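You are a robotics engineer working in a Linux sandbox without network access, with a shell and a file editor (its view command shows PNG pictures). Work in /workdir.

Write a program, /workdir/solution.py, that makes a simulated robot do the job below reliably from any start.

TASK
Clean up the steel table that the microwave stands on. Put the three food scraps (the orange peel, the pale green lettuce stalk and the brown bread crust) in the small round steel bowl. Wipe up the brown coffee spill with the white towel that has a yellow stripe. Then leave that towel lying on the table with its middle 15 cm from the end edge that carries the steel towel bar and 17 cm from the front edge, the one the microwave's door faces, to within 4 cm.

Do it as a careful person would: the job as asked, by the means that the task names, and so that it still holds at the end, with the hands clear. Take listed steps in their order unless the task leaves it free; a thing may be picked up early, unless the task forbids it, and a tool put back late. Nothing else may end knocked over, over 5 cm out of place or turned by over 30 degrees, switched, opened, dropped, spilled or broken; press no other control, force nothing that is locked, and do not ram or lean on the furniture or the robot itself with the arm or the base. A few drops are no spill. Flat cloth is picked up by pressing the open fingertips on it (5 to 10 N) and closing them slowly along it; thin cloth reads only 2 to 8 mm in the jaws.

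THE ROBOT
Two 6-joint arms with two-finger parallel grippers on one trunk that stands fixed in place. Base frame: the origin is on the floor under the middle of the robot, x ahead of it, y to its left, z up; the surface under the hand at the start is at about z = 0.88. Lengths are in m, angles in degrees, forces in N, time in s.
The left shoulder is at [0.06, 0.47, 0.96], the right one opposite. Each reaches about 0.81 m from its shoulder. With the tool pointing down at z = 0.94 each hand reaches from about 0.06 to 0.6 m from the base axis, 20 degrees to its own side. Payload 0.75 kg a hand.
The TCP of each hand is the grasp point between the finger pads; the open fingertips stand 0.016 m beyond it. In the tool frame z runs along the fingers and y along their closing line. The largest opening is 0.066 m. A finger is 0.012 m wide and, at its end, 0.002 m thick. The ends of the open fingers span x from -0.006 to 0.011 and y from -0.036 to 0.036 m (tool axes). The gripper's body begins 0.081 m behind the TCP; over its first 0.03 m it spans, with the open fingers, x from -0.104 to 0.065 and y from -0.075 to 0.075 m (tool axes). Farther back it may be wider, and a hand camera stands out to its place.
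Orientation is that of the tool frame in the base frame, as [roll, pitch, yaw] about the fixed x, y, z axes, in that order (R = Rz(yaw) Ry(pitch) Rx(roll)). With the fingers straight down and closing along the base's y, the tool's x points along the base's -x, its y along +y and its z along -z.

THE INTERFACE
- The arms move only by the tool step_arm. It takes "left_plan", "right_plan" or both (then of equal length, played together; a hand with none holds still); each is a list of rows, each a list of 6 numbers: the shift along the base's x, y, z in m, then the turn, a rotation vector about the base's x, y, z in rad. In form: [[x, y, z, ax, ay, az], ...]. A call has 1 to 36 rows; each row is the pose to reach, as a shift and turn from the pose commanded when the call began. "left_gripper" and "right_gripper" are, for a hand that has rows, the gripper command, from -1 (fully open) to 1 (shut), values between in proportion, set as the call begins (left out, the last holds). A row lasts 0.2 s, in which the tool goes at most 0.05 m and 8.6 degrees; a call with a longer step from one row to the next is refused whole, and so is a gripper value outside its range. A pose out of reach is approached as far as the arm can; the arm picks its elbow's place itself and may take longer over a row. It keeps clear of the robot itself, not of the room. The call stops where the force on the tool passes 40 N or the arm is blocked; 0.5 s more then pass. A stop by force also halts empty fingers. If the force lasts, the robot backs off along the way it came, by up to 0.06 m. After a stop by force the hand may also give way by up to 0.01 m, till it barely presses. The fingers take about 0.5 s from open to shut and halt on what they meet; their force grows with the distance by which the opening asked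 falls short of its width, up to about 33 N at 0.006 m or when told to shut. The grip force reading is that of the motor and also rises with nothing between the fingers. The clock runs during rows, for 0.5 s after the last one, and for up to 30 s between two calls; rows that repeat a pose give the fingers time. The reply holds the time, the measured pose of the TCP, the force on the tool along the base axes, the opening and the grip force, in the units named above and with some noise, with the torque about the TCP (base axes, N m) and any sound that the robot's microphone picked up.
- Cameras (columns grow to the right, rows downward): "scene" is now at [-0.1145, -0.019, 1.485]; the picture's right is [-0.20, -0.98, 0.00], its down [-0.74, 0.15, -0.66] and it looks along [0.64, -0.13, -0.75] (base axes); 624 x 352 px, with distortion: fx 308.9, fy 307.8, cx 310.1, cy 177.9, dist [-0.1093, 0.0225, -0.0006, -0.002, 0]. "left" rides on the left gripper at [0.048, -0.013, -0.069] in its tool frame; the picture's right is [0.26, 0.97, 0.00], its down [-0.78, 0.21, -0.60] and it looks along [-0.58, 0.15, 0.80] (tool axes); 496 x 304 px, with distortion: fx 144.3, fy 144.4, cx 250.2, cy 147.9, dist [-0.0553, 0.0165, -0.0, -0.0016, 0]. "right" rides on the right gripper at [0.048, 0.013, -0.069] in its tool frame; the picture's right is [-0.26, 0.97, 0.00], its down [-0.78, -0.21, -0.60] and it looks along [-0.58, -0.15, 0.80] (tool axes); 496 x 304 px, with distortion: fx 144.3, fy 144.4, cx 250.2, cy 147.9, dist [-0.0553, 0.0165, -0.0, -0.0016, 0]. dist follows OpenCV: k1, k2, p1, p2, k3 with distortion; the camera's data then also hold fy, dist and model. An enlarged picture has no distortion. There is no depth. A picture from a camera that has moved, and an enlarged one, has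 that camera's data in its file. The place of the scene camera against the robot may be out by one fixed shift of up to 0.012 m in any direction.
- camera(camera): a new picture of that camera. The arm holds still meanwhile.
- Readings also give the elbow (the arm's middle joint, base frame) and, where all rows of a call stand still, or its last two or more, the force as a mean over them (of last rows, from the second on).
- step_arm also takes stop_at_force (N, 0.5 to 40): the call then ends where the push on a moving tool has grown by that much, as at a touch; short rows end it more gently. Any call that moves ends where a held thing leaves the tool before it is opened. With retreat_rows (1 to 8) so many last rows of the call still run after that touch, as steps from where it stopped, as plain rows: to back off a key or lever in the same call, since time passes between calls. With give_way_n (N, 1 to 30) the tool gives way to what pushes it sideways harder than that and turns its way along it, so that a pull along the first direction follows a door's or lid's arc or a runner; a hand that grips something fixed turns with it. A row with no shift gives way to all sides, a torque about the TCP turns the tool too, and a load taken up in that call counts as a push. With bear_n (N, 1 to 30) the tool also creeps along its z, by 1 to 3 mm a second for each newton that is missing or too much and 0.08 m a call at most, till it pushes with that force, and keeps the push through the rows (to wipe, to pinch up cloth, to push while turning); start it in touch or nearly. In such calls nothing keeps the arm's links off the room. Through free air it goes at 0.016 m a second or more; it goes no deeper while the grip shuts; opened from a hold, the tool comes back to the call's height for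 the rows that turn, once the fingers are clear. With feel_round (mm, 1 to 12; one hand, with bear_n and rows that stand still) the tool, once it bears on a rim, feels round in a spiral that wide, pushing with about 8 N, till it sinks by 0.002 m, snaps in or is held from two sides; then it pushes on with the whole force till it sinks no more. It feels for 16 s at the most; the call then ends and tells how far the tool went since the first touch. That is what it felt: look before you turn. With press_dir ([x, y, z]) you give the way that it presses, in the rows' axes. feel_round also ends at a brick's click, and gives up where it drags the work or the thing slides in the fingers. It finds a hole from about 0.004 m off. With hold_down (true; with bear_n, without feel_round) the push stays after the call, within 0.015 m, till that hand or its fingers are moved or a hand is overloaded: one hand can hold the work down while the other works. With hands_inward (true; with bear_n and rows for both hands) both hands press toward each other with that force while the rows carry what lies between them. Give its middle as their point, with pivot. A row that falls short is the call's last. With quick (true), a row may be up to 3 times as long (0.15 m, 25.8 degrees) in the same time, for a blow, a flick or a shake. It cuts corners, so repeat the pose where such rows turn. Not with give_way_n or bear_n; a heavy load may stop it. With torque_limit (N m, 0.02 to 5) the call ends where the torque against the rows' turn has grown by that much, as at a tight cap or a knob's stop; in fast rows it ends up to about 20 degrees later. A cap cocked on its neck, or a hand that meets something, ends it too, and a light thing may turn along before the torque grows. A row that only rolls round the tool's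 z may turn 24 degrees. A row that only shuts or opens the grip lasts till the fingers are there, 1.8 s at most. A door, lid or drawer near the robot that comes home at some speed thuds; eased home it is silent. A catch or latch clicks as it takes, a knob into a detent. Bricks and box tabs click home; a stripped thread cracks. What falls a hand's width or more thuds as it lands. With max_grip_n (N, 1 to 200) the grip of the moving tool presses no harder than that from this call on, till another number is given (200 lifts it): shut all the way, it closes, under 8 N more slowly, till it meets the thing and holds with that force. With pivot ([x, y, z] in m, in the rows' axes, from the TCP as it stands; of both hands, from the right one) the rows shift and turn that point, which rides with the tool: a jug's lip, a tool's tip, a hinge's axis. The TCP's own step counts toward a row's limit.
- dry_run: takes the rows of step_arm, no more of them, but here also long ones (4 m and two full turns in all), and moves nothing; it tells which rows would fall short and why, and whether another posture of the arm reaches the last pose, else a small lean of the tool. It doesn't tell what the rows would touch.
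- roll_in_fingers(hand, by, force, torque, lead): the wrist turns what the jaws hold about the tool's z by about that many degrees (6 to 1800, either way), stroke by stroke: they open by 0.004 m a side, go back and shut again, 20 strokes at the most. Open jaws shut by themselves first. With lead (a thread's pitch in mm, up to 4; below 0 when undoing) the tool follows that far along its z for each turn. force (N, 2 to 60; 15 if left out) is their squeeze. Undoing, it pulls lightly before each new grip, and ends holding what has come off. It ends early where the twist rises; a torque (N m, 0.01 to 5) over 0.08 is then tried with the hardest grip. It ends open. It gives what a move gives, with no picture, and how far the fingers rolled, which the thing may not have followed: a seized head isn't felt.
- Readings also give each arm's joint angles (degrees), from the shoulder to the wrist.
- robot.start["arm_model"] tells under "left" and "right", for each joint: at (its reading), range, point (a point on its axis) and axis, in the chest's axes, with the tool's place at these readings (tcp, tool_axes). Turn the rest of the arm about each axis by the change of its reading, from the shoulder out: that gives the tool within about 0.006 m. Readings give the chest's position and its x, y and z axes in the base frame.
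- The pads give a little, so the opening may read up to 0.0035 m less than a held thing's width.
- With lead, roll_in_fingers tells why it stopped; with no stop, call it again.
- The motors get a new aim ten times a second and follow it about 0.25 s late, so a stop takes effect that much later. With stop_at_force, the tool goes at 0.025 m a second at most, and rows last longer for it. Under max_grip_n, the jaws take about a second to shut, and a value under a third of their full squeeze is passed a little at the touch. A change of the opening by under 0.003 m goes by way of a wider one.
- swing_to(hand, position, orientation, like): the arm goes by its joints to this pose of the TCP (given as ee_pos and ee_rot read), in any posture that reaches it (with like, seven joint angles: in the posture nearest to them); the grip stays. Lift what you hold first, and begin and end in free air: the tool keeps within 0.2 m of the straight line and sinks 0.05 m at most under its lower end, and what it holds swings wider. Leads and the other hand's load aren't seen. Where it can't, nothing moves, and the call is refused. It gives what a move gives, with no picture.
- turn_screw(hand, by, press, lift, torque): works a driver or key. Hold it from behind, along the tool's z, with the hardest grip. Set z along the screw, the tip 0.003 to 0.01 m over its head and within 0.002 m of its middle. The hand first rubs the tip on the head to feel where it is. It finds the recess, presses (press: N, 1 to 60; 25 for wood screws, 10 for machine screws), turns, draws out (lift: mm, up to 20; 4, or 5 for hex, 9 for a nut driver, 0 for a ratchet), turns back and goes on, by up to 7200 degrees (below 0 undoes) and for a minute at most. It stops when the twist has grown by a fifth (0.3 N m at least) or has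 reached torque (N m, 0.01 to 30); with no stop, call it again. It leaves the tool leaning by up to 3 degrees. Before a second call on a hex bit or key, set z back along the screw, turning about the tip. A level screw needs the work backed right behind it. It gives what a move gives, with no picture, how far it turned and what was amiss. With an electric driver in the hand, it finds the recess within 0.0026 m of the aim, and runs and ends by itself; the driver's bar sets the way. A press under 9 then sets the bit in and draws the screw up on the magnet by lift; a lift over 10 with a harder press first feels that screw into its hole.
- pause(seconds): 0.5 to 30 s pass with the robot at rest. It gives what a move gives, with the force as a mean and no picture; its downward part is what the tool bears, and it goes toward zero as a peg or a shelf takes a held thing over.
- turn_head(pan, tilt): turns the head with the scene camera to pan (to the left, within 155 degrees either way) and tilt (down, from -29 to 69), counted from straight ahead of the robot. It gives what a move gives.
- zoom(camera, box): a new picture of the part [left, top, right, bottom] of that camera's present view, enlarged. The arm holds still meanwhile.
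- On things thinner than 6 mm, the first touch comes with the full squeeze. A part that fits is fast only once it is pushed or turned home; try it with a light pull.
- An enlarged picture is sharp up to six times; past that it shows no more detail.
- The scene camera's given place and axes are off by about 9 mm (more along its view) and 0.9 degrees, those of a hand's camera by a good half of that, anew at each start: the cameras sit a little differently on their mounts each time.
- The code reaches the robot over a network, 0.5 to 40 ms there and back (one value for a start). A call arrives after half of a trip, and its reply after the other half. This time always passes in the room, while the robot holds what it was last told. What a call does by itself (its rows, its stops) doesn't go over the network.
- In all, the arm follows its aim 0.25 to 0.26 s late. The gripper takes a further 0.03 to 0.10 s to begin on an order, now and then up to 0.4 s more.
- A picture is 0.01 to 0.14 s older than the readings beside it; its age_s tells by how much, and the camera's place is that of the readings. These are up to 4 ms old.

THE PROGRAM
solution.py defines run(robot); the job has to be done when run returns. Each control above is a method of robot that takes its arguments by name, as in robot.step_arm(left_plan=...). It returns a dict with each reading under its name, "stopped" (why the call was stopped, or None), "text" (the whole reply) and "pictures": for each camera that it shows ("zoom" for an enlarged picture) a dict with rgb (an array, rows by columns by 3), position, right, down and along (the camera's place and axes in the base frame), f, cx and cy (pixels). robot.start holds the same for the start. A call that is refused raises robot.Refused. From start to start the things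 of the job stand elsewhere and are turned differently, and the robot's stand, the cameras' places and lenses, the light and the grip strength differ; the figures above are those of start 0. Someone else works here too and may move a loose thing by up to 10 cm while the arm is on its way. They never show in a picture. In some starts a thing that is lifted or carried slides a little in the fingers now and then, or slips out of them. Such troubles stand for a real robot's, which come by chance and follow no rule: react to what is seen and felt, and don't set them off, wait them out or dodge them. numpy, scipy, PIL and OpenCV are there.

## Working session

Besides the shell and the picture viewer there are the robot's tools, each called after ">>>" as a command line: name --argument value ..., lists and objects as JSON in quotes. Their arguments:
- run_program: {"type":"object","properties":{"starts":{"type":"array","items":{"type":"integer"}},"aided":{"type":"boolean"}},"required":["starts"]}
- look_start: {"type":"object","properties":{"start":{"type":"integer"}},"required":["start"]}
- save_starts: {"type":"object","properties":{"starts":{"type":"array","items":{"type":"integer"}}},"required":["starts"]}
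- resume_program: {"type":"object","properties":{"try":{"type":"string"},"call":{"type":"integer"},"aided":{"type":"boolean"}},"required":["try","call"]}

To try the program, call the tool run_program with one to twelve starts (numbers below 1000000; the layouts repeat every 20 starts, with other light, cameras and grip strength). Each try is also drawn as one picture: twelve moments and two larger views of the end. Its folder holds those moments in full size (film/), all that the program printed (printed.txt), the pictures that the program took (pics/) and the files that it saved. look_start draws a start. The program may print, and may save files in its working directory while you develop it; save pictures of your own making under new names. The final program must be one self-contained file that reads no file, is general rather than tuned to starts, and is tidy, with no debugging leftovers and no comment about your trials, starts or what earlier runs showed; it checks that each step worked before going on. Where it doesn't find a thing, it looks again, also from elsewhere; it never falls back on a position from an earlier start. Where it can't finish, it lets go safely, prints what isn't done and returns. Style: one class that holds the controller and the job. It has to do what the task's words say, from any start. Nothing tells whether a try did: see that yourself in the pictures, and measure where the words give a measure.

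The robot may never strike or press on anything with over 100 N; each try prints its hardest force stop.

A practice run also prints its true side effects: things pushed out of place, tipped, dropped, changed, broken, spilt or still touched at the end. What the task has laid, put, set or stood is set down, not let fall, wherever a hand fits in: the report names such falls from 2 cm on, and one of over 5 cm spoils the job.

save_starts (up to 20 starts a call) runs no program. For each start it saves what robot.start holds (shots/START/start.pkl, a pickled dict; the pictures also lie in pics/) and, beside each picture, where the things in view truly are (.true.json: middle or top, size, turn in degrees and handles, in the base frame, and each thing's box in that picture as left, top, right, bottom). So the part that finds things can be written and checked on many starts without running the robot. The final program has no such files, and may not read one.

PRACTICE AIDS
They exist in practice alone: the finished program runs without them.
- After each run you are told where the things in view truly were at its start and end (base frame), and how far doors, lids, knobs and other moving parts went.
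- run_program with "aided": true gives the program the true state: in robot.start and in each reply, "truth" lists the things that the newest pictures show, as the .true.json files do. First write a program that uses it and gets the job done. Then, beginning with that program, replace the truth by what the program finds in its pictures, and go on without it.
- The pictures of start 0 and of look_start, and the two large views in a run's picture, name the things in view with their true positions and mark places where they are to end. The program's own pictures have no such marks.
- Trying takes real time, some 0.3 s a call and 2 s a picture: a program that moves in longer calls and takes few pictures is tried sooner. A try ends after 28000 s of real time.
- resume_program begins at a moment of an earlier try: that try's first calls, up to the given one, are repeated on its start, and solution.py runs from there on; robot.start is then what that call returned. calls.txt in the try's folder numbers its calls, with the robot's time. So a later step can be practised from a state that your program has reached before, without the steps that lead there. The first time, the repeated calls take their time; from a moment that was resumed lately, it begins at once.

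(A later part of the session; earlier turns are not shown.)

```bash
cd /workdir; cat dev/p2_plan.py dev/p3_motion.py
```

```text
    # ------------------------------------------------------------------ the arm among the things

    def tool_axes(self, poses):
        """The tool's x, y and z axes as rows."""
        ahead, lean = self.unit(poses[..., 3]), np.radians(poses[..., 4:])
        return np.stack([np.concatenate([-ahead * np.cos(lean), -np.sin(lean)], axis=-1),
                         self.at_height(self.unit(poses[..., 3] + 90), 0.0),
                         np.concatenate([ahead * np.sin(lean), -np.cos(lean)], axis=-1)], axis=-2)

    def azimuth(self, hand, places):
        return self.bearing(places[..., :2] - self.shoulder[hand][:2])

    def unwound(self, hand, poses):
        """The poses with their headings within half a turn of the arm's own direction."""
        poses, azimuth = np.array(poses, float), self.azimuth(hand, poses)
        poses[..., 3] = azimuth + self.wrap(poses[..., 3] - azimuth)
        return poses

    def limbs(self, hand, poses):
        """The directions of upper arm, forearm and fingers."""
        fingers = self.tool_axes(poses)[..., 2, :]
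        wrist = poses[..., :3] - WRIST_TO_TCP * fingers - self.shoulder[hand]
        span = np.linalg.norm(wrist, axis=-1)
        slope = np.arcsin(wrist[..., 2] / span) + np.arccos(
            np.clip((UPPER_ARM ** 2 + span ** 2 - FOREARM ** 2) / (2 * UPPER_ARM * span), -1, 1))
        upper = self.at_height(self.unit(self.bearing(wrist)) * np.cos(slope)[..., None], np.sin(slope))
        return upper, (wrist - UPPER_ARM * upper) / FOREARM, fingers

    def jacobian(self, hand, poses):
        """For each joint from the base to the wrist, the shift and turn of the tool per rad."""
        upper, fore, fingers = self.limbs(hand, poses)
        from_wrist = WRIST_TO_TCP * fingers
        from_elbow = from_wrist + FOREARM * fore
        from_shoulder = from_elbow + UPPER_ARM * upper
        side = self.at_height(self.unit(self.bearing(from_shoulder - from_wrist) - 90), 0.0)
        bend = np.cross(fore, fingers)
        bend /= np.linalg.norm(bend, axis=-1, keepdims=True) + 1e-9
        axes = np.stack([np.broadcast_to(UP[:3], side.shape), side, side, fore, bend, fingers], axis=-2)
        levers = np.stack([from_shoulder, from_shoulder, from_elbow, from_wrist, from_wrist, from_wrist], axis=-2)
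        return np.concatenate([np.cross(axes, levers), axes], axis=-1)

    def spare_reach(self, hand, poses):
        """How much farther the arm could stretch; below zero where a joint would pass its range."""
        upper, fore, fingers = self.limbs(hand, poses)
        wrist = UPPER_ARM * upper + FOREARM * fore
        pitch = np.degrees(np.arccos(np.clip(np.sum(fore * fingers, axis=-1), -1, 1)))
        twist = self.wrap(poses[..., 3] - self.bearing(wrist))
        within = ((upper[..., 2] > 0.17) & (pitch > 15) & (pitch < 121) & (abs(twist) < 125)
                  & (np.hypot(wrist[..., 0], wrist[..., 1]) > 0.17))
        return np.where(within, UPPER_ARM + FOREARM - 0.004 - np.linalg.norm(wrist, axis=-1), -1.0)

    def balls(self, poses, shape):
        """Middles and radii of balls that ride with the tool."""
        return poses[..., None, :3] + shape[:, :3] @ self.tool_axes(poses), shape[:, 3]

    @staticmethod
    def finger_shape(opening):
        finger = FINGER + [0, opening / 2, 0, 0]
        return np.vstack([finger, finger * [1, -1, 1, 1]])

    @staticmethod
    def body_shape(hand):
        body = BODY.copy()
        body[CAMERA_BALL, 1] = -0.015 if hand == "left" else 0.015
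        return body

    @staticmethod
    def box_gap(points, radii, low, high):
        beyond = np.maximum(low - points, points - high)
        gap = np.linalg.norm(np.maximum(beyond, 0), axis=-1) + np.minimum(beyond.max(axis=-1), 0)
        return (gap - radii).min(axis=-1)

    def slab_gap(self, points, radii, thing, height):
        """The gap to a flat rectangular thing on the table."""
        local = (points[..., :2] - thing["xy"]) @ self.unit(thing["turn"] + np.array([0, 90])).T
        half = thing["size"] / 2
        return self.box_gap(self.at_height(local, points[..., 2]), radii,
                            np.r_[-half, 0], np.r_[half, TABLE_Z + height])

    def bowl_gap(self, points, radii):
        """The gap to the bowl's wall, which curves up from a flat bottom."""
        curve = BOWL_HEIGHT - 0.003
        out = np.maximum(np.linalg.norm(points[..., :2] - self.bowl["xy"], axis=-1) - (BOWL_RADIUS - curve), 0)
        over = points[..., 2] - TABLE_Z - BOWL_HEIGHT
        return (np.where(over < 0, abs(np.hypot(out, over) - curve), np.hypot(out - curve, over)) - radii).min(axis=-1)

    def furniture_gap(self, points, radii):
        """The gap to the microwave and to whatever stands beyond the table's far end."""
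        local = self.at_height(self.to_table(points), points[..., 2])
        beyond = np.array([[[TABLE_SIZE[0] + 0.05, 0.1, 0], [2, 1, 1.12]]])
        boxes = np.vstack([MICROWAVE + np.r_[self.microwave, 0], beyond])
        return np.min([self.box_gap(local, radii, *box) for box in boxes], axis=0)

    def gaps(self, hand, poses, opening, target=None):
        """The hand's gaps to the furniture, the table top, the bowl and the low things but the target."""
        body = self.body_shape(hand)
        points, radii = self.balls(poses, np.vstack([body, self.finger_shape(opening)]))
        low = [self.slab_gap(points, radii, scrap, SCRAP_HEIGHT) for scrap in self.scraps if scrap is not target]
        if self.towel is not None and self.towel is not target:
            low.append(self.slab_gap(points, radii, self.towel, 0.008))
        free = np.ones(poses.shape[:-1])
        return {"furniture": self.furniture_gap(points, radii),
                "table": (points[..., :len(body), 2] - body[:, 3]).min(axis=-1) - TABLE_Z,
                "bowl": free if self.bowl is None or self.bowl is target else self.bowl_gap(points, radii),
                "low": np.min(low + [free], axis=0)}

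    @staticmethod
    def shortfall(value, wanted, scale):
        return (np.maximum(wanted - value, 0) / scale) ** 2

    def risk(self, hand, poses, opening, target=None, bowl_room=0.02):
        """A cost that grows as room and reach run out, and is infinite where they have."""
        gaps, spare = self.gaps(hand, poses, opening, target), self.spare_reach(hand, poses)
        cost = (self.shortfall(gaps["furniture"], self.wanted_room, 0.007) + self.shortfall(gaps["table"], 0.02, 0.008)
                + self.shortfall(gaps["bowl"], bowl_room, 0.005) + self.shortfall(gaps["low"], 0.01, 0.004)
                + self.shortfall(spare, self.wanted_reach, 0.011))
        possible = (spare > 0.008) & (gaps["furniture"] > 0) & (gaps["table"] > 0.002) & (gaps["bowl"] > 0)
        return np.where(possible, cost, np.inf)

    # ------------------------------------------------------------------ planning

    @staticmethod
    def combinations(*choices):
        return [values.ravel() for values in np.meshgrid(*choices, indexing="ij")]

    def touching(self, xy, heading, lean):
        """Poses with the fingertips on the table on both sides of xy."""
        sin, cos = np.sin(np.radians(lean)), np.cos(np.radians(lean))
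        return np.column_stack([xy - 0.011 * sin[:, None] * self.unit(heading),
                                TABLE_Z + 0.016 * cos + 0.011 * sin, heading, lean])

    def backed_off(self, poses):
        """The poses raised, and drawn back as far as the fingers lean."""
        poses = poses + (HOVER + 0.03) * UP
        poses[..., :2] -= 0.045 * np.sin(np.radians(poses[..., 4:])) * self.unit(poses[..., 3])
        return poses

    def change(self, poses, earlier):
        """A cost for giving up an earlier plan."""
        if earlier is None:
            return 0.0
        return (self.wrap(poses[:, 3] - earlier[3]) / 15) ** 2 + ((poses[:, 4] - earlier[4]) / 10) ** 2

    def plan_grasp(self, hand, scrap, earlier=None):
        """The best (cost, pose, opening) to take a scrap."""
        side, skew, lean, short = self.combinations([0, 90, 180, 270], np.arange(-35, 36, 5),
                                                    np.arange(0, 53, 4), [-0.008, 0, 0.005, 0.01, 0.015])
        heading = scrap["turn"] + side + skew
        length = np.where(side % 180 == 0, *scrap["size"])
        poses = self.touching(scrap["xy"] - short[:, None] * self.unit(scrap["turn"] + side), heading, lean)
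        cost = ((skew / 14) ** 2 + (lean / 35) ** 2 + (short / length * 6) ** 2 + self.change(poses, earlier)
                + (self.wrap(heading - self.azimuth(hand, poses)) / 90) ** 2)
        for failed_hand, pose in self.failed_grasps:
            if failed_hand == hand and np.linalg.norm(pose[:2] - scrap["xy"]) < 0.04:
                cost += 3 * np.exp(-(self.wrap(heading - pose[3]) / 20) ** 2)
        usable = (self.spare_reach(hand, poses) > 0) & (short < 0.3 * length)
        poses, cost = poses[usable], cost[usable]
        best = (np.inf, None, None)
        for opening in (FULL_OPENING, 0.058, 0.05, 0.043) if len(poses) else ():
            slack = self.slab_gap(*self.balls(poses, self.finger_shape(opening)), scrap, SCRAP_HEIGHT)
            stages = np.array([poses, poses + HOVER * UP, self.backed_off(poses)])
            total = (cost + self.shortfall(slack, 0.014, 0.003) + np.where(slack > 0.004, 0, np.inf)
                     + self.risk(hand, stages, opening, scrap).max(axis=0))
            if total.min() < best[0]:
                best = (total.min(), self.unwound(hand, poses[total.argmin()]), opening)
        return best

    def load_shape(self, scrap, pose):
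        """Balls in tool axes for a scrap gripped at this pose: its middle, then its corners."""
        corners = np.array([[0, 0], [1, 1], [1, -1], [-1, 1], [-1, -1]]) * (scrap["size"] - SCRAP_HEIGHT) / 2
        points = self.at_height(scrap["xy"] + corners @ self.unit(scrap["turn"] + np.array([0, 90])),
                                TABLE_Z + SCRAP_HEIGHT / 2)
        return np.column_stack([(points - pose[:3]) @ self.tool_axes(pose).T, np.full(5, SCRAP_HEIGHT / 2)])

    def plan_drop(self, hand, load, earlier=None):
        """The best (cost, pose) to let go of a load low in the bowl, beside what lies there or is still to come."""
        bowl, offsets = self.bowl["xy"], np.arange(-0.025, 0.026, 0.0125)
        outward = self.unit(self.azimuth(hand, bowl) + np.array([0, 90]))
        twist, lean, far, aside = self.combinations(np.arange(-60, 61, 15), [0, 10, 20, 28, 35, 40, 45, 50, 55, 60, 65],
                                                    offsets, offsets)
        poses = np.column_stack([np.zeros((len(lean), 3)), self.azimuth(hand, bowl) + twist, lean])
        poses[:, :2] = bowl + np.column_stack([far, aside]) @ outward - self.balls(poses, load)[0][:, 0, :2]
        wanted = 0.025 if self.delivered < SCRAP_COUNT - 1 else 0.01
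        cost = (((np.hypot(far, aside) - wanted) / 0.012) ** 2 + (twist / 60) ** 2 + (lean / 40) ** 2
                + self.change(poses, earlier))
        usable = self.spare_reach(hand, poses + CARRY_Z * UP) > 0
        if not usable.any():
            return np.inf, None
        poses, cost = poses[usable] + np.arange(CARRY_Z, TABLE_Z + 0.02, -0.006)[:, None, None] * UP, cost[usable]
        points, radii = self.balls(poses, load)
        risk = self.risk(hand, poses, 2 * abs(load[:, 1]).max() + SCRAP_HEIGHT + 0.01, bowl_room=0.011)
        risk[self.bowl_gap(points, radii) < 0.001] = np.inf
        for other in self.in_bowl:
            risk[(np.linalg.norm(points[..., None, :] - np.r_[bowl, 0] - other, axis=-1) < SCRAP_HEIGHT).any(axis=(2, 3))] = np.inf
        height = points[..., 0, 2] - SCRAP_HEIGHT / 2 - TABLE_Z - 0.004
        total = cost + np.maximum.accumulate(risk) + np.where(height < 0.045, (height / 0.009) ** 2, np.inf)
        return total.min(), self.unwound(hand, poses[np.unravel_index(total.argmin(), total.shape)])

    def plan_relay(self, giver, taker, target=None):
        """The best (cost, pose) to set a scrap down on the table where the other hand can take it."""
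        spots = self.to_base(self.grid(np.arange(0.06, 0.8, 0.025), np.arange(0.055, 0.3, 0.025)).reshape(-1, 2))
        headings, leans = np.arange(0, 360, 15), np.arange(0, 49, 8)
        index, heading, lean = self.combinations(np.arange(len(spots)), headings, leans)
        poses = self.touching(spots[index], heading, lean)
        costs = {}
        for hand in (giver, taker):
            cost = np.full(len(poses), np.inf)
            usable = self.spare_reach(hand, poses) > 0
            cost[usable] = self.risk(hand, poses[usable], FULL_OPENING, target, 0.03) + (lean[usable] / 35) ** 2
            costs[hand] = cost.reshape(len(spots), len(headings), len(leans))
        taking = costs[taker].min(axis=2, keepdims=True)
        total = costs[giver] + np.minimum(taking, np.roll(taking, len(headings) // 2, axis=1))
        room = self.shortfall(self.to_table(spots)[:, 1], 0.1, 0.04)
        for thing, height in [(scrap, SCRAP_HEIGHT) for scrap in self.scraps] + [(self.towel, 0.008)]:
            if thing is not None and thing is not target:
                gap = self.slab_gap(self.at_height(spots, TABLE_Z)[:, None], 0.035, thing, height)
                room += self.shortfall(gap, 0.02, 0.005)
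        total += room[:, None, None]
        return total.min(), self.unwound(giver, poses[total.argmin()])

    def plan_rim_hold(self, hand, shift):
        """The best (cost, pose) to hold the bowl by its rim and slide it this far over free table."""
        way = np.linspace(0, 1, 5)[:, None] * np.r_[shift, 0, 0, 0]
        places = self.at_height(self.bowl["xy"] + way[1:, :2], TABLE_Z)
        gaps = [self.slab_gap(places, 0.8 * BOWL_RADIUS, thing, SCRAP_HEIGHT)
                for thing in (self.towel, *self.scraps) if thing is not None]
        if min(gaps + [self.furniture_gap(places, BOWL_RADIUS + 0.02)]) < 0 or not self.on_table(places[-1], 0.06):
            return np.inf, None
        spoke, side, lean = self.combinations(np.arange(0, 360, 15), [90, -90], [0, 10, 20, 30])
        rim = self.at_height(self.bowl["xy"] + BOWL_RADIUS * self.unit(spoke), TABLE_Z + BOWL_HEIGHT)
        poses = np.column_stack([rim, spoke + side, lean])
        cost = (self.risk(hand, poses + way[:, None], RIM_OPENING, self.bowl).max(axis=0) + (lean / 20) ** 2
                + (self.wrap(poses[:, 3] - self.azimuth(hand, poses)) / 60) ** 2)
        return cost.min(), self.unwound(hand, poses[cost.argmin()])

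    def plan_room(self):
        """The hand and the shift of the bowl that give room to grasp, where all scraps left are hemmed in by it."""
        bowl = self.bowl

        def difficulty(shift):
            self.bowl = {"xy": bowl["xy"] + shift}
            cost = min(self.plan_grasp(hand, scrap)[0] for hand in HANDS for scrap in self.scraps)
            self.bowl = bowl
            return cost

        least, best = difficulty(0) - 8, None
        for far, turn in itertools.product((0.04, 0.08, 0.12), range(0, 360, 30)) if least > 8 else ():
            shift = far * self.unit(turn)
            cost, hand = min((self.plan_rim_hold(hand, shift)[0], hand) for hand in HANDS)
            cost += far / 0.06 + self.shortfall(self.to_table(bowl["xy"] + shift), 0.1, 0.015).sum()
            cost += difficulty(shift) if cost < least else 0
            if cost < least:
                least, best = cost, (hand, shift)
        return best

    def plan_pinch(self, path):
        """The hand and the pose that can pinch the towel squarely at its middle and slide it along a path of (u, v)."""
        places, options = np.vstack([self.towel["xy"], self.to_base(path)]), []
        for hand, side, skew, lean in itertools.product(HANDS, range(0, 360, 90), (0, -10, 10), range(0, 33, 4)):
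            heading = self.towel["turn"] + side + skew
            poses = self.touching(places, *np.outer([heading, lean], np.ones(len(places)))) + TOWEL_HEIGHT * UP
            twist = self.wrap(heading - self.azimuth(hand, poses[0]))
            cost = (self.risk(hand, poses, FULL_OPENING, self.towel).max() + ((lean - 16) / 16) ** 2
                    + (twist / 40) ** 2 + (skew / 7) ** 2)
            options.append((cost, hand, self.unwound(hand, poses[0])))
        cost, hand, pose = min(options, key=lambda option: option[0])
        if np.isinf(cost):
            raise Trouble("no hand can slide the towel there")
        return hand, pose

    def plan_look(self, hand, spot):
        """A pose well clear of the furniture from which the hand's camera looks down on a spot, if there is one."""
        back, aside, lean = self.combinations([0.04, 0.1, 0.16], [0, 0.04, 0.08], [0, 15, 30])
        heading = np.full(len(lean), self.azimuth(hand, spot))
        places = spot - back[:, None] * self.unit(heading) - aside[:, None] * self.axes[1]
        poses = np.column_stack([self.at_height(places, SEARCH_Z), heading, lean])
        cost = (self.risk(hand, poses, FULL_OPENING) + (back + aside) / 0.05 + lean / 20
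                + self.shortfall(self.gaps(hand, poses, FULL_OPENING)["furniture"], 0.075, 0.015))
        return poses[cost.argmin()] if cost.min() < 12 else None

    def plan_route(self, hand, start, goal, target=None):
        """Waypoints to the goal: straight, or round a corner where that leaves more room."""
        share, back, rise, lean = self.combinations([0.5, 0.1, 0.9], [0, 0.03, 0.07, 0.13], [0, 0.03, 0.08], [0, 1, 2])
        corners = start + share[:, None] * (goal - start) + rise[:, None] * UP
        corners[:, :2] -= back[:, None] * self.axes[1]
        corners[:, 4] = np.choose(lean, [corners[:, 4], start[4], goal[4]])
        steps = np.linspace(0, 1, 16)[:, None, None]
        ways = np.concatenate([start + steps * (corners - start), corners + steps * (goal - corners)])
        gaps, spare = self.gaps(hand, ways, self.opening[hand], target), self.spare_reach(hand, ways)
        wanted = {"furniture": 0.04, "table": 0.02, "bowl": 0.02, "low": 0.02}
        cost = back / 0.05 + rise / 0.03 + 0.2 * (lean > 0) + 0.1 * (share != 0.5)
        cost += sum(self.shortfall(gaps[name], wanted[name], 0.004).mean(axis=0) for name in wanted)
        cost += self.shortfall(np.maximum(spare, -0.01), 0.035, 0.005).mean(axis=0)
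        for name in ("furniture", "bowl"):
            cost[gaps[name].min(axis=0) < np.minimum(0.004, gaps[name][[0, -1]].min(axis=0) - 0.004)] = np.inf
        if self.load[hand] is not None:
            cost += 20 * (~self.on_table(ways, 0.04)).mean(axis=0)
        if np.isinf(cost.min()):
            raise Trouble("there is no free way for the hand")
        return [corners[cost.argmin()], goal]

    # ------------------------------------------------------------------ moving

    def reading(self, hand, name):
        return np.array(self.readings[f"{hand}_{name}"])

    def rotation(self, hand):
        return Rotation.from_euler("xyz", self.reading(hand, "ee_rot"), degrees=True)

    def misreading(self, hand, poses):
        """The shift and turn from where the tool is read to where it is."""
        return self.offsets[hand] @ self.jacobian(hand, poses)

    def pose(self, hand):
        error = np.zeros(6)
        for _ in range(3):
            _, across, fingers = (Rotation.from_rotvec(error[3:]) * self.rotation(hand)).as_matrix().T
            heading = self.bearing(across) - 90
            lean = np.degrees(np.arctan2(fingers[:2] @ self.unit(heading), -fingers[2]))
            pose = np.r_[self.reading(hand, "ee_pos") + error[:3], heading, lean]
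            error = self.misreading(hand, pose)
        return self.unwound(hand, pose)

    def play(self, hand, rows, **options):
        """Run rows in as many calls as it takes, and tell why they were stopped, if they were."""
        places, turns = rows[:, :3], Rotation.from_rotvec(rows[:, 3:])
        place, turn = np.zeros(3), Rotation.identity()
        for first in range(0, len(rows), 36):
            part = slice(first, first + 36)
            plan = np.column_stack([places[part] - place, (turns[part] * turn.inv()).as_rotvec()])
            try:
                self.readings = self.robot.step_arm(**{f"{hand}_plan": plan.tolist()}, **options)
            except self.robot.Refused as refusal:
                raise Trouble(f"a move was refused ({refusal})") from refusal
            if self.readings["stopped"] or "bear_n" in options:
                self.lead[hand], self.trend[hand] = np.zeros(2), np.zeros(2)
            if self.readings["stopped"]:
                return self.readings["stopped"]
            place, turn = places[part][-1], turns[part][-1]
        return None

    @staticmethod
    def in_steps(corners, stride):
        """Points along a line of corners, at most a stride and 6 degrees apart."""
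        points = [corners[0]]
        for start, end in zip(corners, corners[1:]):
            count = max(np.linalg.norm((end - start)[:3]) / stride, np.linalg.norm((end - start)[3:]) / 6, 1)
            points.extend(np.linspace(start, end, int(np.ceil(count)) + 1)[1:])
        return np.array(points)

    def leads(self, hand, poses):
        """Shifts and turns by which the aim runs ahead of the poses, for sag and friction in shoulder and elbow."""
        upper, fore = (np.arctan2(limb[:, 2], np.linalg.norm(limb[:, :2], axis=1))
                       for limb in self.limbs(hand, poses)[:2])
        reaches = np.linalg.norm(poses[1:, :2] - self.shoulder[hand][:2], axis=1)
        angles = [self.lead[hand]]
        for move, reach in zip(np.degrees(np.diff([upper, fore - upper])).T, reaches):
            self.trend[hand] = np.clip(self.trend[hand] + move / 0.7, -1, 1)
            wanted = SAG * (reach - SAG_FROM) + FRICTION_LAG * reach * self.trend[hand]
            limit = 0.6 if len(angles) > 1 else 2.2
            angles.append(angles[-1] + np.clip(wanted - angles[-1], -limit, limit))
        self.lead[hand] = angles[-1]
        leads = (np.radians(angles)[..., None] * self.jacobian(hand, poses)[:, 1:3]).sum(axis=1)
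        return np.vstack([leads[1], leads[1:]]) - leads[0]

    def follow(self, hand, waypoints, stride=0.035, led=True, **options):
        self.parked[hand] = False
        poses = self.in_steps([self.pose(hand), *waypoints], stride)
        aims = (self.leads(hand, poses) if led else 0) - self.misreading(hand, poses)
        frames = Rotation.from_matrix(self.tool_axes(poses).transpose(0, 2, 1))
        turns = Rotation.from_rotvec(aims[:, 3:]) * frames * self.rotation(hand).inv()
        rows = np.hstack([poses[:, :3] + aims[:, :3] - self.reading(hand, "ee_pos"), turns.as_rotvec()])
        if np.linalg.norm(rows[0, 3:]) > 0.08:
            rows = np.vstack([rows[0] / 2, rows])
        stopped = self.play(hand, rows, **options)
        if stopped:
            self.give_up(hand, stopped)

    def give_up(self, hand, stopped):
        """End a move that was stopped, and from now on leave more of what was short."""
        if "left the tool" in stopped:
            self.load[hand] = None
            raise Trouble(f"what the {hand} hand held slipped out")
        pose = self.pose(hand)
        if self.spare_reach(hand, pose) < self.wanted_reach:
            self.wanted_reach += 0.015
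        if self.microwave is not None and self.gaps(hand, pose, FULL_OPENING)["furniture"] < self.wanted_room:
            self.wanted_room += 0.01
        raise Trouble(f"the {hand} hand was stopped ({stopped})")

    def shift(self, hand, by):
        """Move without turning."""
        self.follow(hand, [self.pose(hand) + np.r_[by, 0, 0]], 0.015)

    def settle(self, hand, goal, tolerance):
        """Make up for what the soft joints fall short by; the height matters least."""
        for _ in range(4):
            error = (goal - self.pose(hand))[:3]
            if np.linalg.norm(error * [1, 1, 0.5]) < tolerance:
                return
            self.shift(hand, error * min(0.85, 0.03 / np.linalg.norm(error)))
        if np.linalg.norm((goal - self.pose(hand))[:3]) > 0.02:
            raise Trouble(f"the {hand} hand does not get to its place")

    def rest_pose(self, hand, azimuth):
        """Drawn in close to the shoulder and high, where the arm can swing freely."""
        return np.r_[self.shoulder[hand][:2] + PARK_RADIUS * self.unit(azimuth), PARK_Z, azimuth, 0]

    def swing(self, hand, start, end):
        return [self.rest_pose(hand, azimuth) for azimuth in np.linspace(start, end, int(abs(end - start) / 17) + 2)]

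    def travel(self, hand, goal, target=None, tolerance=0.008):
        """Go to a pose over the table by a free way."""
        start, way = self.pose(hand), []
        if self.parked[hand]:
            way = self.swing(hand, self.azimuth(hand, start), self.azimuth(hand, goal))
            start = way[-1]
        self.follow(hand, way + self.plan_route(hand, start, goal, target), 0.035 if self.load[hand] is None else 0.025)
        self.settle(hand, goal, tolerance)

    def park(self, hand):
        """Draw the arm in and swing it outward, out of the scene camera's view."""
        if self.parked[hand]:
            return
        here = self.pose(hand)
        way = self.swing(hand, self.azimuth(hand, here), 70 if hand == "left" else -70)
        if self.microwave is not None and here[2] < PARK_Z - 0.08:
            way = self.plan_route(hand, here, way[0]) + way[1:]
        self.follow(hand, way)
        self.parked[hand] = True

    def set_opening(self, hand, opening, rows=2, **options):
        self.opening[hand] = opening = float(np.clip(opening, 0, FULL_OPENING))
        options[f"{hand}_gripper"] = 1 - 2 * opening / FULL_OPENING
        return self.play(hand, np.zeros((rows, 6)), **options)

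    def sink(self, hand, pose):
        """Creep down to a pose, or until something bears the hand; tell the height that is left."""
        idle = 0
        for _ in range(25):
            error = (pose - self.pose(hand))[:3]
            if -error[2] < 0.002 or idle >= 9:
                break
            rows = np.zeros((int(np.clip(-error[2] / 0.003, 3, 5)), 6))
            if -error[2] > 0.017 and not idle:
                rows[:, :2] = np.clip(0.7 * error[:2], -0.003, 0.003)
            stopped = self.play(hand, rows, bear_n=3, press_dir=DOWN)
            if stopped:
                self.give_up(hand, stopped)
            idle = idle + len(rows) if (pose - self.pose(hand))[2] - error[2] < 0.0012 else 0
        return self.pose(hand)[2] - pose[2]

    def rise(self, hand, height):
        """Go straight up by about this much."""
        goal = self.pose(hand)[2] + height
        for _ in range(3):
            short = goal - self.pose(hand)[2]
            if short < 0.006:
                return
            self.shift(hand, [0, 0, short + 0.003])
```

```bash
cd /workdir; cat dev/p4_look.py dev/p5_scraps.py
```

```text
    # ------------------------------------------------------------------ looking

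    def picture(self, camera, box=None):
        """A picture or an enlargement with the camera's true place, as far as that is known."""
        if box is None:
            pic = self.robot.camera(camera=camera)["pictures"][camera]
        else:
            pic = self.robot.zoom(camera=camera, box=box)["pictures"]["zoom"]
        if camera == "scene":
            return self.corrected(pic, self.head_error, pic["position"])
        if box is None:
            self.calibrate(camera, pic, self.pose(camera))
        return self.corrected(pic, self.misreading(camera, self.pose(camera)), self.reading(camera, "ee_pos"))

    def calibrate(self, hand, pic, pose):
        """Work out the joints' offsets from all that the hand's camera has shown so far."""
        self.edges[hand].append((self.find_edges(pic, hand), self.jacobian(hand, pose)[:, 3:]))
        if sum(len(edges) for edges, _ in self.edges[hand]) > 20:
            self.offsets[hand] = self.fit_angles(self.edges[hand], OFFSET_SPREAD)

    def enlargement(self, camera, view, places):
        """An enlargement, exposed for itself, of the part of a camera's view that shows these places."""
        corners = self.project(view, self.at_height(places, TABLE_Z))
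        size = np.array(view["rgb"].shape[1::-1])
        low = np.clip(corners.min(axis=0), 0, size - 40)
        high = np.clip(corners.max(axis=0), low + 30, size)
        return self.picture(camera, [int(value) for value in (*low, *high)])

    def zoom(self, us, vs):
        return self.enlargement("scene", self.view, self.to_base(self.grid(us, vs).reshape(-1, 2)))

    def turn_head(self, pan, tilt):
        self.head_error[3:] = 0
        self.readings = self.robot.turn_head(pan=float(np.clip(pan, -150, 150)), tilt=float(np.clip(tilt, 0, 68)))
        self.view = self.picture("scene")

    def face_table(self):
        toward = self.at_height(self.to_base([0.35, 0.27]), TABLE_Z) - self.view["position"]
        self.turn_head(self.bearing(toward), np.degrees(np.arctan2(-toward[2], np.linalg.norm(toward[:2]))))

    def level_head(self):
        """Take out the head camera's tilt."""
        self.head_error[3:5] = self.fit_angles([(self.find_edges(self.view), np.eye(3))], np.radians([1, 1, 1.5]))[:2]
        self.view = self.corrected(self.view, self.head_error, self.view["position"])
        self.find_table(self.view)

    def locate_table(self):
        pan, tilt = self.readings["head pan, tilt"]
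        for turn, dip in [(0, tilt)] + list(itertools.product((0, 35, -35, 80, -80), (38, 25))):
            self.turn_head(pan + turn, dip)
            if not self.find_table(self.view):
                continue
            self.face_table()
            if self.find_table(self.view):
                self.level_head()
                close = self.zoom((-0.08, 0.84), (-0.03, 0.45))
                self.refine_table(close)
                self.microwave = self.find_microwave(self.view, close)
                if self.microwave is not None:
                    return
        raise Trouble("the table with the microwave was not found")

    def get_ready(self):
        """Move the arms out of the way, find the table, and calibrate the arms by its edges."""
        first_poses = {hand: self.pose(hand) for hand in HANDS}
        for hand in HANDS:
            self.insist(self.park, hand)
        self.locate_table()
        for hand in HANDS:
            self.calibrate(hand, self.robot.start["pictures"][hand], first_poses[hand])
            self.picture(hand)

    def realign(self, correction):
        """Shift all that the head has seen, so that it agrees with a hand's camera."""
        self.head_error[:2] += correction
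        self.corner = self.corner + correction
        self.view = dict(self.view, position=self.view["position"] + np.r_[correction, 0])
        for thing in (self.bowl, self.towel, *self.scraps):
            if thing is not None:
                thing["xy"] = thing["xy"] + correction

    def switch_to(self, hand):
        """Line the head's view up as this hand's camera last did, and tell by how much things moved."""
        correction = self.lined_up.get(hand, np.zeros(2)) - self.head_error[:2]
        self.realign(correction)
        return correction

    def loose_scraps(self, pic):
        """Scraps that the picture shows outside the bowl, leaving out the towel's stripe."""
        scraps = self.find_scraps(pic, self.bowl is not None and self.bowl_mask(pic, self.bowl["xy"]))
        if self.towel is None:
            return scraps
        stripe = {"xy": self.towel["xy"] - STRIPE_TO_MIDDLE * self.towel["inward"], "turn": self.towel["turn"],
                  "size": np.array([TOWEL_SIZE[0], 0.016])}
        return [scrap for scrap in scraps
                if self.slab_gap(self.at_height([scrap["xy"]], TABLE_Z), 0, stripe, 0.01) > 0.008]

    def notice(self, pics):
        """Add the things that these pictures show, the closest view first, to those that are known."""
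        for pic in pics:
            self.towel = self.towel or self.find_towel(pic)
            if self.spill is None:
                self.spill = self.find_spill(pic)
        if self.bowl is None:
            place, score = self.find_bowl(pics[-1], self.to_base([0.42, 0.25]), 0.48)
            self.bowl = {"xy": place} if score > 0.4 else None
        sightings, self.scraps = self.scraps + [scrap for pic in pics for scrap in self.loose_scraps(pic)], []
        for scrap in sorted(sightings, key=lambda scrap: 0 if scrap["whole"] else 1 / scrap["size"].prod()):
            if all(np.linalg.norm(scrap["xy"] - other["xy"]) > 0.028 for other in self.scraps):
                self.scraps.append(scrap)

    def look_from(self, hand, pose):
        self.switch_to(hand)
        self.travel(hand, pose, tolerance=0.015)
        self.notice([self.picture(hand)])

    def survey(self, enough):
        """With the arms out of the way, find the things anew; where that is not enough, look from elsewhere."""
        for hand in HANDS:
            self.insist(self.park, hand)
        self.bowl, self.towel, self.scraps = None, None, []
        self.notice([self.zoom((-0.02, 0.44), (-0.02, 0.4)), self.zoom((0.34, 0.8), (-0.02, 0.36)),
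                     self.zoom((-0.08, 0.84), (-0.03, 0.45))])
        if not enough():
            self.notice([self.picture("scene")])
        for hand in HANDS:
            for spot in self.to_base([[0.15, 0.3], [0.15, 0.1], [0.3, 0.15], [0.45, 0.17], [0.6, 0.17], [0.75, 0.17]]):
                pose = None if enough() else self.plan_look(hand, spot)
                if pose is not None:
                    self.attempt(self.look_from, hand, pose)
            self.insist(self.park, hand)
        return enough()

    def doubts(self, thing):
        """How often a hand's camera has missed a thing at this very place."""
        return sum(np.linalg.norm(self.to_table(thing["xy"]) - place) < 0.008 for place in self.disputed)

    def dispute(self, thing, name):
        """Take a thing to have been moved, unless the head has seen it there again and again."""
        if self.doubts(thing) < 2:
            self.disputed.append(self.to_table(thing["xy"]))
            raise Trouble(f"{name} is no longer where it was")

    def check_scrap(self, hand, scrap, may_be_hidden=False):
        """Look at a scrap with the hand's camera and line the head's view of things up with it."""
        view = self.picture(hand)
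        close = self.enlargement(hand, view, scrap["xy"] + 0.06 * self.unit(np.arange(0, 360, 30)))
        seen = self.loose_scraps(close) + self.loose_scraps(view)
        corners = scrap["xy"] + self.grid([-0.012, 0.012], [-0.012, 0.012])
        if self.sample(view, np.uint8(self.bowl_mask(view, self.bowl["xy"])), corners, TABLE_Z + SCRAP_HEIGHT)[0].any():
            return

        def believable(miss):
            shared = any(np.linalg.norm(known["xy"] + miss - other["xy"]) < 0.01
                         for known in self.scraps if known is not scrap for other in seen)
            return np.linalg.norm(miss) < (0.05 if shared or self.doubts(scrap) else 0.016 if scrap["whole"] else 0.025)

        matches = [other for other in seen if believable(other["xy"] - scrap["xy"])]
        if not matches:
            if not may_be_hidden or any(np.linalg.norm(other["xy"] - scrap["xy"]) < 0.04 for other in seen):
                self.dispute(scrap, "a scrap")
            return
        match = min(matches, key=lambda other: np.linalg.norm(other["xy"] - scrap["xy"]) + 0.02 * (not other["whole"])
                    + 0.03 * abs(np.log(other["size"].prod() / scrap["size"].prod())))
        share = match["size"].prod() / scrap["size"].prod()
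        if share > 1.25 and not scrap["whole"]:
            scrap.update(match)
            return
        self.realign(match["xy"] - scrap["xy"])
        self.lined_up[hand] = self.head_error[:2].copy()
        if match["whole"] and share > 0.7:
            square = scrap["size"][0] < 1.25 * scrap["size"][1]
            scrap["turn"] += self.wrap(match["turn"] - scrap["turn"], 90 if square else 180)

    def check_bowl(self):
        """Look past the hand whether the bowl still stands where it stood, and tell if so."""
        u, v = self.to_table(self.bowl["xy"])
        place, score = self.find_bowl(self.zoom((u - 0.19, u + 0.19), (v - 0.15, v + 0.22)), self.bowl["xy"], 0.12)
        if score < 0.25:
            raise Trouble("the bowl is no longer where it was")
        if np.linalg.norm(place - self.bowl["xy"]) < 0.008:
            return True
        self.bowl["xy"] = place
        return False

    def check_towel(self, hand):
        """Look whether the hand's camera shows the towel where the head saw it."""
        view = self.picture(hand)
        close = self.enlargement(hand, view, self.towel["xy"] + 0.14 * self.unit(np.arange(0, 360, 30)))
        seen = self.find_towel(close) or self.find_towel(view)
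        if seen is None or np.linalg.norm(seen["xy"] - self.towel["xy"]) > 0.03:
            self.dispute(self.towel, "the towel")

    def tints(self):
        """A grid of (u, v) around the spill, how brown the table looks there, and where it lies bare."""
        low, high = self.spill.min(axis=0) - 0.07, self.spill.max(axis=0) + [0.07, 0.12]
        cells = self.grid(*[np.arange(first, last, 0.003) for first, last in zip(low, high)])
        pic, places = self.zoom(*zip(low, high)), self.to_base(cells)
        red, _, blue = cv2.split(self.smoothed(pic, 2) + 10)
        tint, bare = self.sample(pic, np.log(red / blue), places, TABLE_Z)
        points = self.at_height(places, TABLE_Z)[..., None, :]
        bare &= self.on_table(places, 0.015) & (self.furniture_gap(points, 0) > 0.04)
        for thing in (self.towel, *self.scraps):
            bare &= self.slab_gap(points, 0, thing, SCRAP_HEIGHT) > 0.018
        return cells, tint, bare

    def clean_tints(self):
        """How the table around the spill would look if it were clean."""
        cells, tint, bare = self.tints()
        spill = cv2.fillConvexPoly(np.zeros(tint.shape, np.uint8), np.int32((self.spill - cells[0, 0]) / 0.003), 1)
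        bare &= cv2.dilate(spill, np.ones((9, 9))) == 0
        total, weight = (cv2.GaussianBlur(np.float32(values), (0, 0), 8) for values in (tint * bare, bare))
        return np.where(bare, tint, total / (weight + 1e-9))

    def find_stain(self, clean):
        """The (u, v) of all that looks browner than the clean table, if it is more than a few drops."""
        cells, tint, bare = self.tints()
        excess = tint - clean
        stains = self.blobs(self.opened(bare & (excess - np.percentile(excess[bare], 35) > 0.06)), 25)
        return cells[np.any(stains, axis=0)] if stains else None

    # ------------------------------------------------------------------ the scraps

    def choose_scrap(self):
        """The scrap that is safest to take next, the hand for it, and whether that hand can get it into the bowl."""
        options = []
        for scrap, (hand, other) in itertools.product(self.scraps, (HANDS, HANDS[::-1])):
            cost, pose, _ = self.plan_grasp(hand, scrap)
            if np.isinf(cost):
                continue
            load = self.load_shape(scrap, pose)
            direct = self.plan_drop(hand, load)[0]
            options.append((cost + direct, scrap, hand, True))
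            if direct > 12:
                detour = 10 + self.plan_drop(other, load)[0] + self.plan_relay(hand, other, scrap)[0]
                options.append((cost + detour, scrap, hand, False))
        cost, *choice = min(options, key=lambda option: option[0], default=(np.inf,))
        if np.isinf(cost):
            raise Trouble("no hand can get a scrap to the bowl")
        return choice

    def holds(self, hand):
        return self.reading(hand, "grip_width") > 0.008 and self.reading(hand, "grip_force") > 1

    def grip(self, hand, width):
        """Close lightly on a scrap of this width, easing off the table where that holds the fingers back."""
        reach = np.linalg.norm(self.pose(hand)[:2] - self.shoulder[hand][:2])
        for allowed in (4, -2):
            push = np.clip(self.reading(hand, "contact_force")[2] - allowed, 0, 15)
            self.play(hand, np.array([[0, 0, push * YIELD * reach ** 2, 0, 0, 0]]))
            self.set_opening(hand, 0, rows=6, max_grip_n=LIGHT_GRIP)
            if self.reading(hand, "grip_width") < width + 0.003:
                break
        if not self.holds(hand):
            raise Trouble("the fingers closed on nothing")
        self.opening[hand] = float(self.reading(hand, "grip_width"))

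    def grasp_for(self, hand, scrap, earlier=None):
        _, pose, opening = self.plan_grasp(hand, scrap, earlier)
        if pose is None:
            raise Trouble("the scrap is out of reach")
        return pose, opening

    def line_up(self, hand, scrap):
        """Look at a scrap from well clear of things, if the hand is new to the job or the head sees too little."""
        self.switch_to(hand)
        self.set_opening(hand, FULL_OPENING)
        lookout = None if hand in self.lined_up and scrap["whole"] else self.plan_look(hand, scrap["xy"])
        if lookout is not None:
            self.travel(hand, lookout, tolerance=0.015)
            self.check_scrap(hand, scrap)

    def pick_up(self, hand, scrap):
        """Line up on a scrap by the hand's camera, feel for the table, grip lightly and lift."""
        self.line_up(hand, scrap)
        pose, opening = self.grasp_for(hand, scrap)
        for _ in range(3):
            earlier = pose
            self.travel(hand, self.backed_off(pose), scrap)
            self.check_scrap(hand, scrap)
            pose, opening = self.grasp_for(hand, scrap, earlier)
            if np.linalg.norm(pose[:2] - earlier[:2]) < 0.02 and np.abs(pose[3:] - earlier[3:]).max() < 15:
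                break
        self.failed_grasps.append((hand, pose))
        if opening != self.opening[hand]:
            self.set_opening(hand, opening)
        self.follow(hand, [pose + HOVER * UP], 0.012)
        self.settle(hand, pose + HOVER * UP, 0.007)
        before = scrap["xy"]
        self.check_scrap(hand, scrap, may_be_hidden=True)
        pose[:2] += scrap["xy"] - before
        self.settle(hand, pose + HOVER * UP, 0.006)
        if self.sink(hand, pose) > 0.009:
            raise Trouble("the fingers touched something above the table")
        self.grip(hand, scrap["size"][int(abs(self.wrap(pose[3] - scrap["turn"], 180)) < 45)])
        self.load[hand] = {"shape": self.load_shape(scrap, pose), "from": pose}
        self.scraps = [other for other in self.scraps if other is not scrap]
        self.rise(hand, 0.022)
        self.follow(hand, [self.backed_off(pose)], 0.015)
        self.check_hold(hand)
        self.failed_grasps.pop()

    def check_hold(self, hand):
        if not self.holds(hand):
            raise Trouble("the scrap slipped out of the fingers")

    def let_go(self, hand, room):
        self.set_opening(hand, self.reading(hand, "grip_width") + room, rows=3)
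        self.load[hand] = None

    def set_down(self, hand, pose):
        """Lay the scrap in the hand on the table."""
        self.travel(hand, self.backed_off(pose))
        self.follow(hand, [pose + HOVER * UP], 0.015)
        self.check_hold(hand)
        self.sink(hand, pose)
        self.let_go(hand, 0.02)
        self.rise(hand, 0.025)
        self.follow(hand, [self.backed_off(pose)], 0.02)

    def put_in_bowl(self, hand):
        """Carry the scrap in the hand over the bowl and let it down where there is room below the rim."""
        shape, pose = self.load[hand]["shape"], None
        for _ in range(5):
            cost, pose = self.plan_drop(hand, shape, pose)
            if np.isinf(cost):
                raise Trouble("the bowl is out of reach")
            above = np.r_[pose[:2], CARRY_Z, pose[3:]]
            self.travel(hand, above + np.r_[-0.05 * self.unit(pose[3]), 0.005, 0, 0], tolerance=0.01)
            self.check_hold(hand)
            if not self.check_bowl():
                continue
            self.follow(hand, [above], 0.015)
            self.settle(hand, above, 0.007)
            self.check_hold(hand)
            self.sink(hand, pose - 0.005 * UP)
            self.check_hold(hand)
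            points = self.balls(self.pose(hand), shape)[0] - np.r_[self.bowl["xy"], 0]
            inside = points[0, 2] < TABLE_Z + BOWL_HEIGHT - 0.003
            if inside:
                self.let_go(hand, 0.012)
                self.delivered += 1
            self.in_bowl.append(points - [0, 0, 0.003 if inside else SCRAP_HEIGHT])
            self.rise(hand, CARRY_Z + 0.015 - self.pose(hand)[2])
            if inside:
                return
            pose = None
        raise Trouble("the scrap found no room in the bowl")

    def carry(self, hand, scrap, direct):
        """Take a scrap to the bowl, or to where the other hand can reach it."""
        self.pick_up(hand, scrap)
        if direct:
            self.put_in_bowl(hand)
        else:
            self.set_down(hand, self.plan_relay(hand, HANDS[hand == "left"])[1])

    def slide_bowl(self, hand, shift):
        """Take the bowl by its rim and slide it this far."""
        self.switch_to(hand)
        if self.scraps:
            self.line_up(hand, self.scraps[0])
        cost, pose = self.plan_rim_hold(hand, shift)
        if np.isinf(cost):
            raise Trouble("there is no room to slide the bowl")
        self.set_opening(hand, RIM_OPENING)
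        self.travel(hand, pose + 0.05 * UP, tolerance=0.007)
        if not self.check_bowl():
            raise Trouble("the bowl is no longer where it was")
        if self.bowl_home is None:
            self.bowl_home = self.to_table(self.bowl["xy"])
        if self.sink(hand, pose) > 0.008:
            raise Trouble("the fingers touched something above the rim")
        self.set_opening(hand, 0, rows=6, max_grip_n=LIGHT_GRIP)
        goal = self.pose(hand) + np.r_[shift, 0.003, 0, 0]
        try:
            self.follow(hand, [goal], 0.01)
            self.settle(hand, goal, 0.008)
        finally:
            self.bowl["xy"] = self.bowl["xy"] + shift
            self.set_opening(hand, RIM_OPENING, rows=4)
            self.rise(hand, 0.05)

    def clear_scraps(self):
        for _ in range(24):
            if not self.survey(lambda: self.bowl and (self.scraps or self.delivered >= SCRAP_COUNT)):
                raise Trouble("the bowl or a scrap was not found")
            if not self.scraps:
                return
            room = self.plan_room()
            if room is not None:
                self.attempt(self.slide_bowl, *room)
            else:
                scrap, hand, direct = self.choose_scrap()
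                self.attempt(self.carry, hand, scrap, direct)
        raise Trouble("a scrap is still on the table")

    def return_bowl(self):
        """Slide the bowl back if it had to make room."""
        if self.bowl_home is None:
            return
        for tolerance in (0.015, 0.02, 0.025, 0.03, 0.035):
            if not self.survey(lambda: self.bowl):
                raise Trouble("the bowl was not found")
            shift = self.to_base(self.bowl_home) - self.bowl["xy"]
            if np.linalg.norm(shift) < tolerance:
                return
            self.attempt(self.slide_bowl, min(HANDS, key=lambda hand: self.plan_rim_hold(hand, shift)[0]), shift)
        raise Trouble("the bowl could not be slid back")
```

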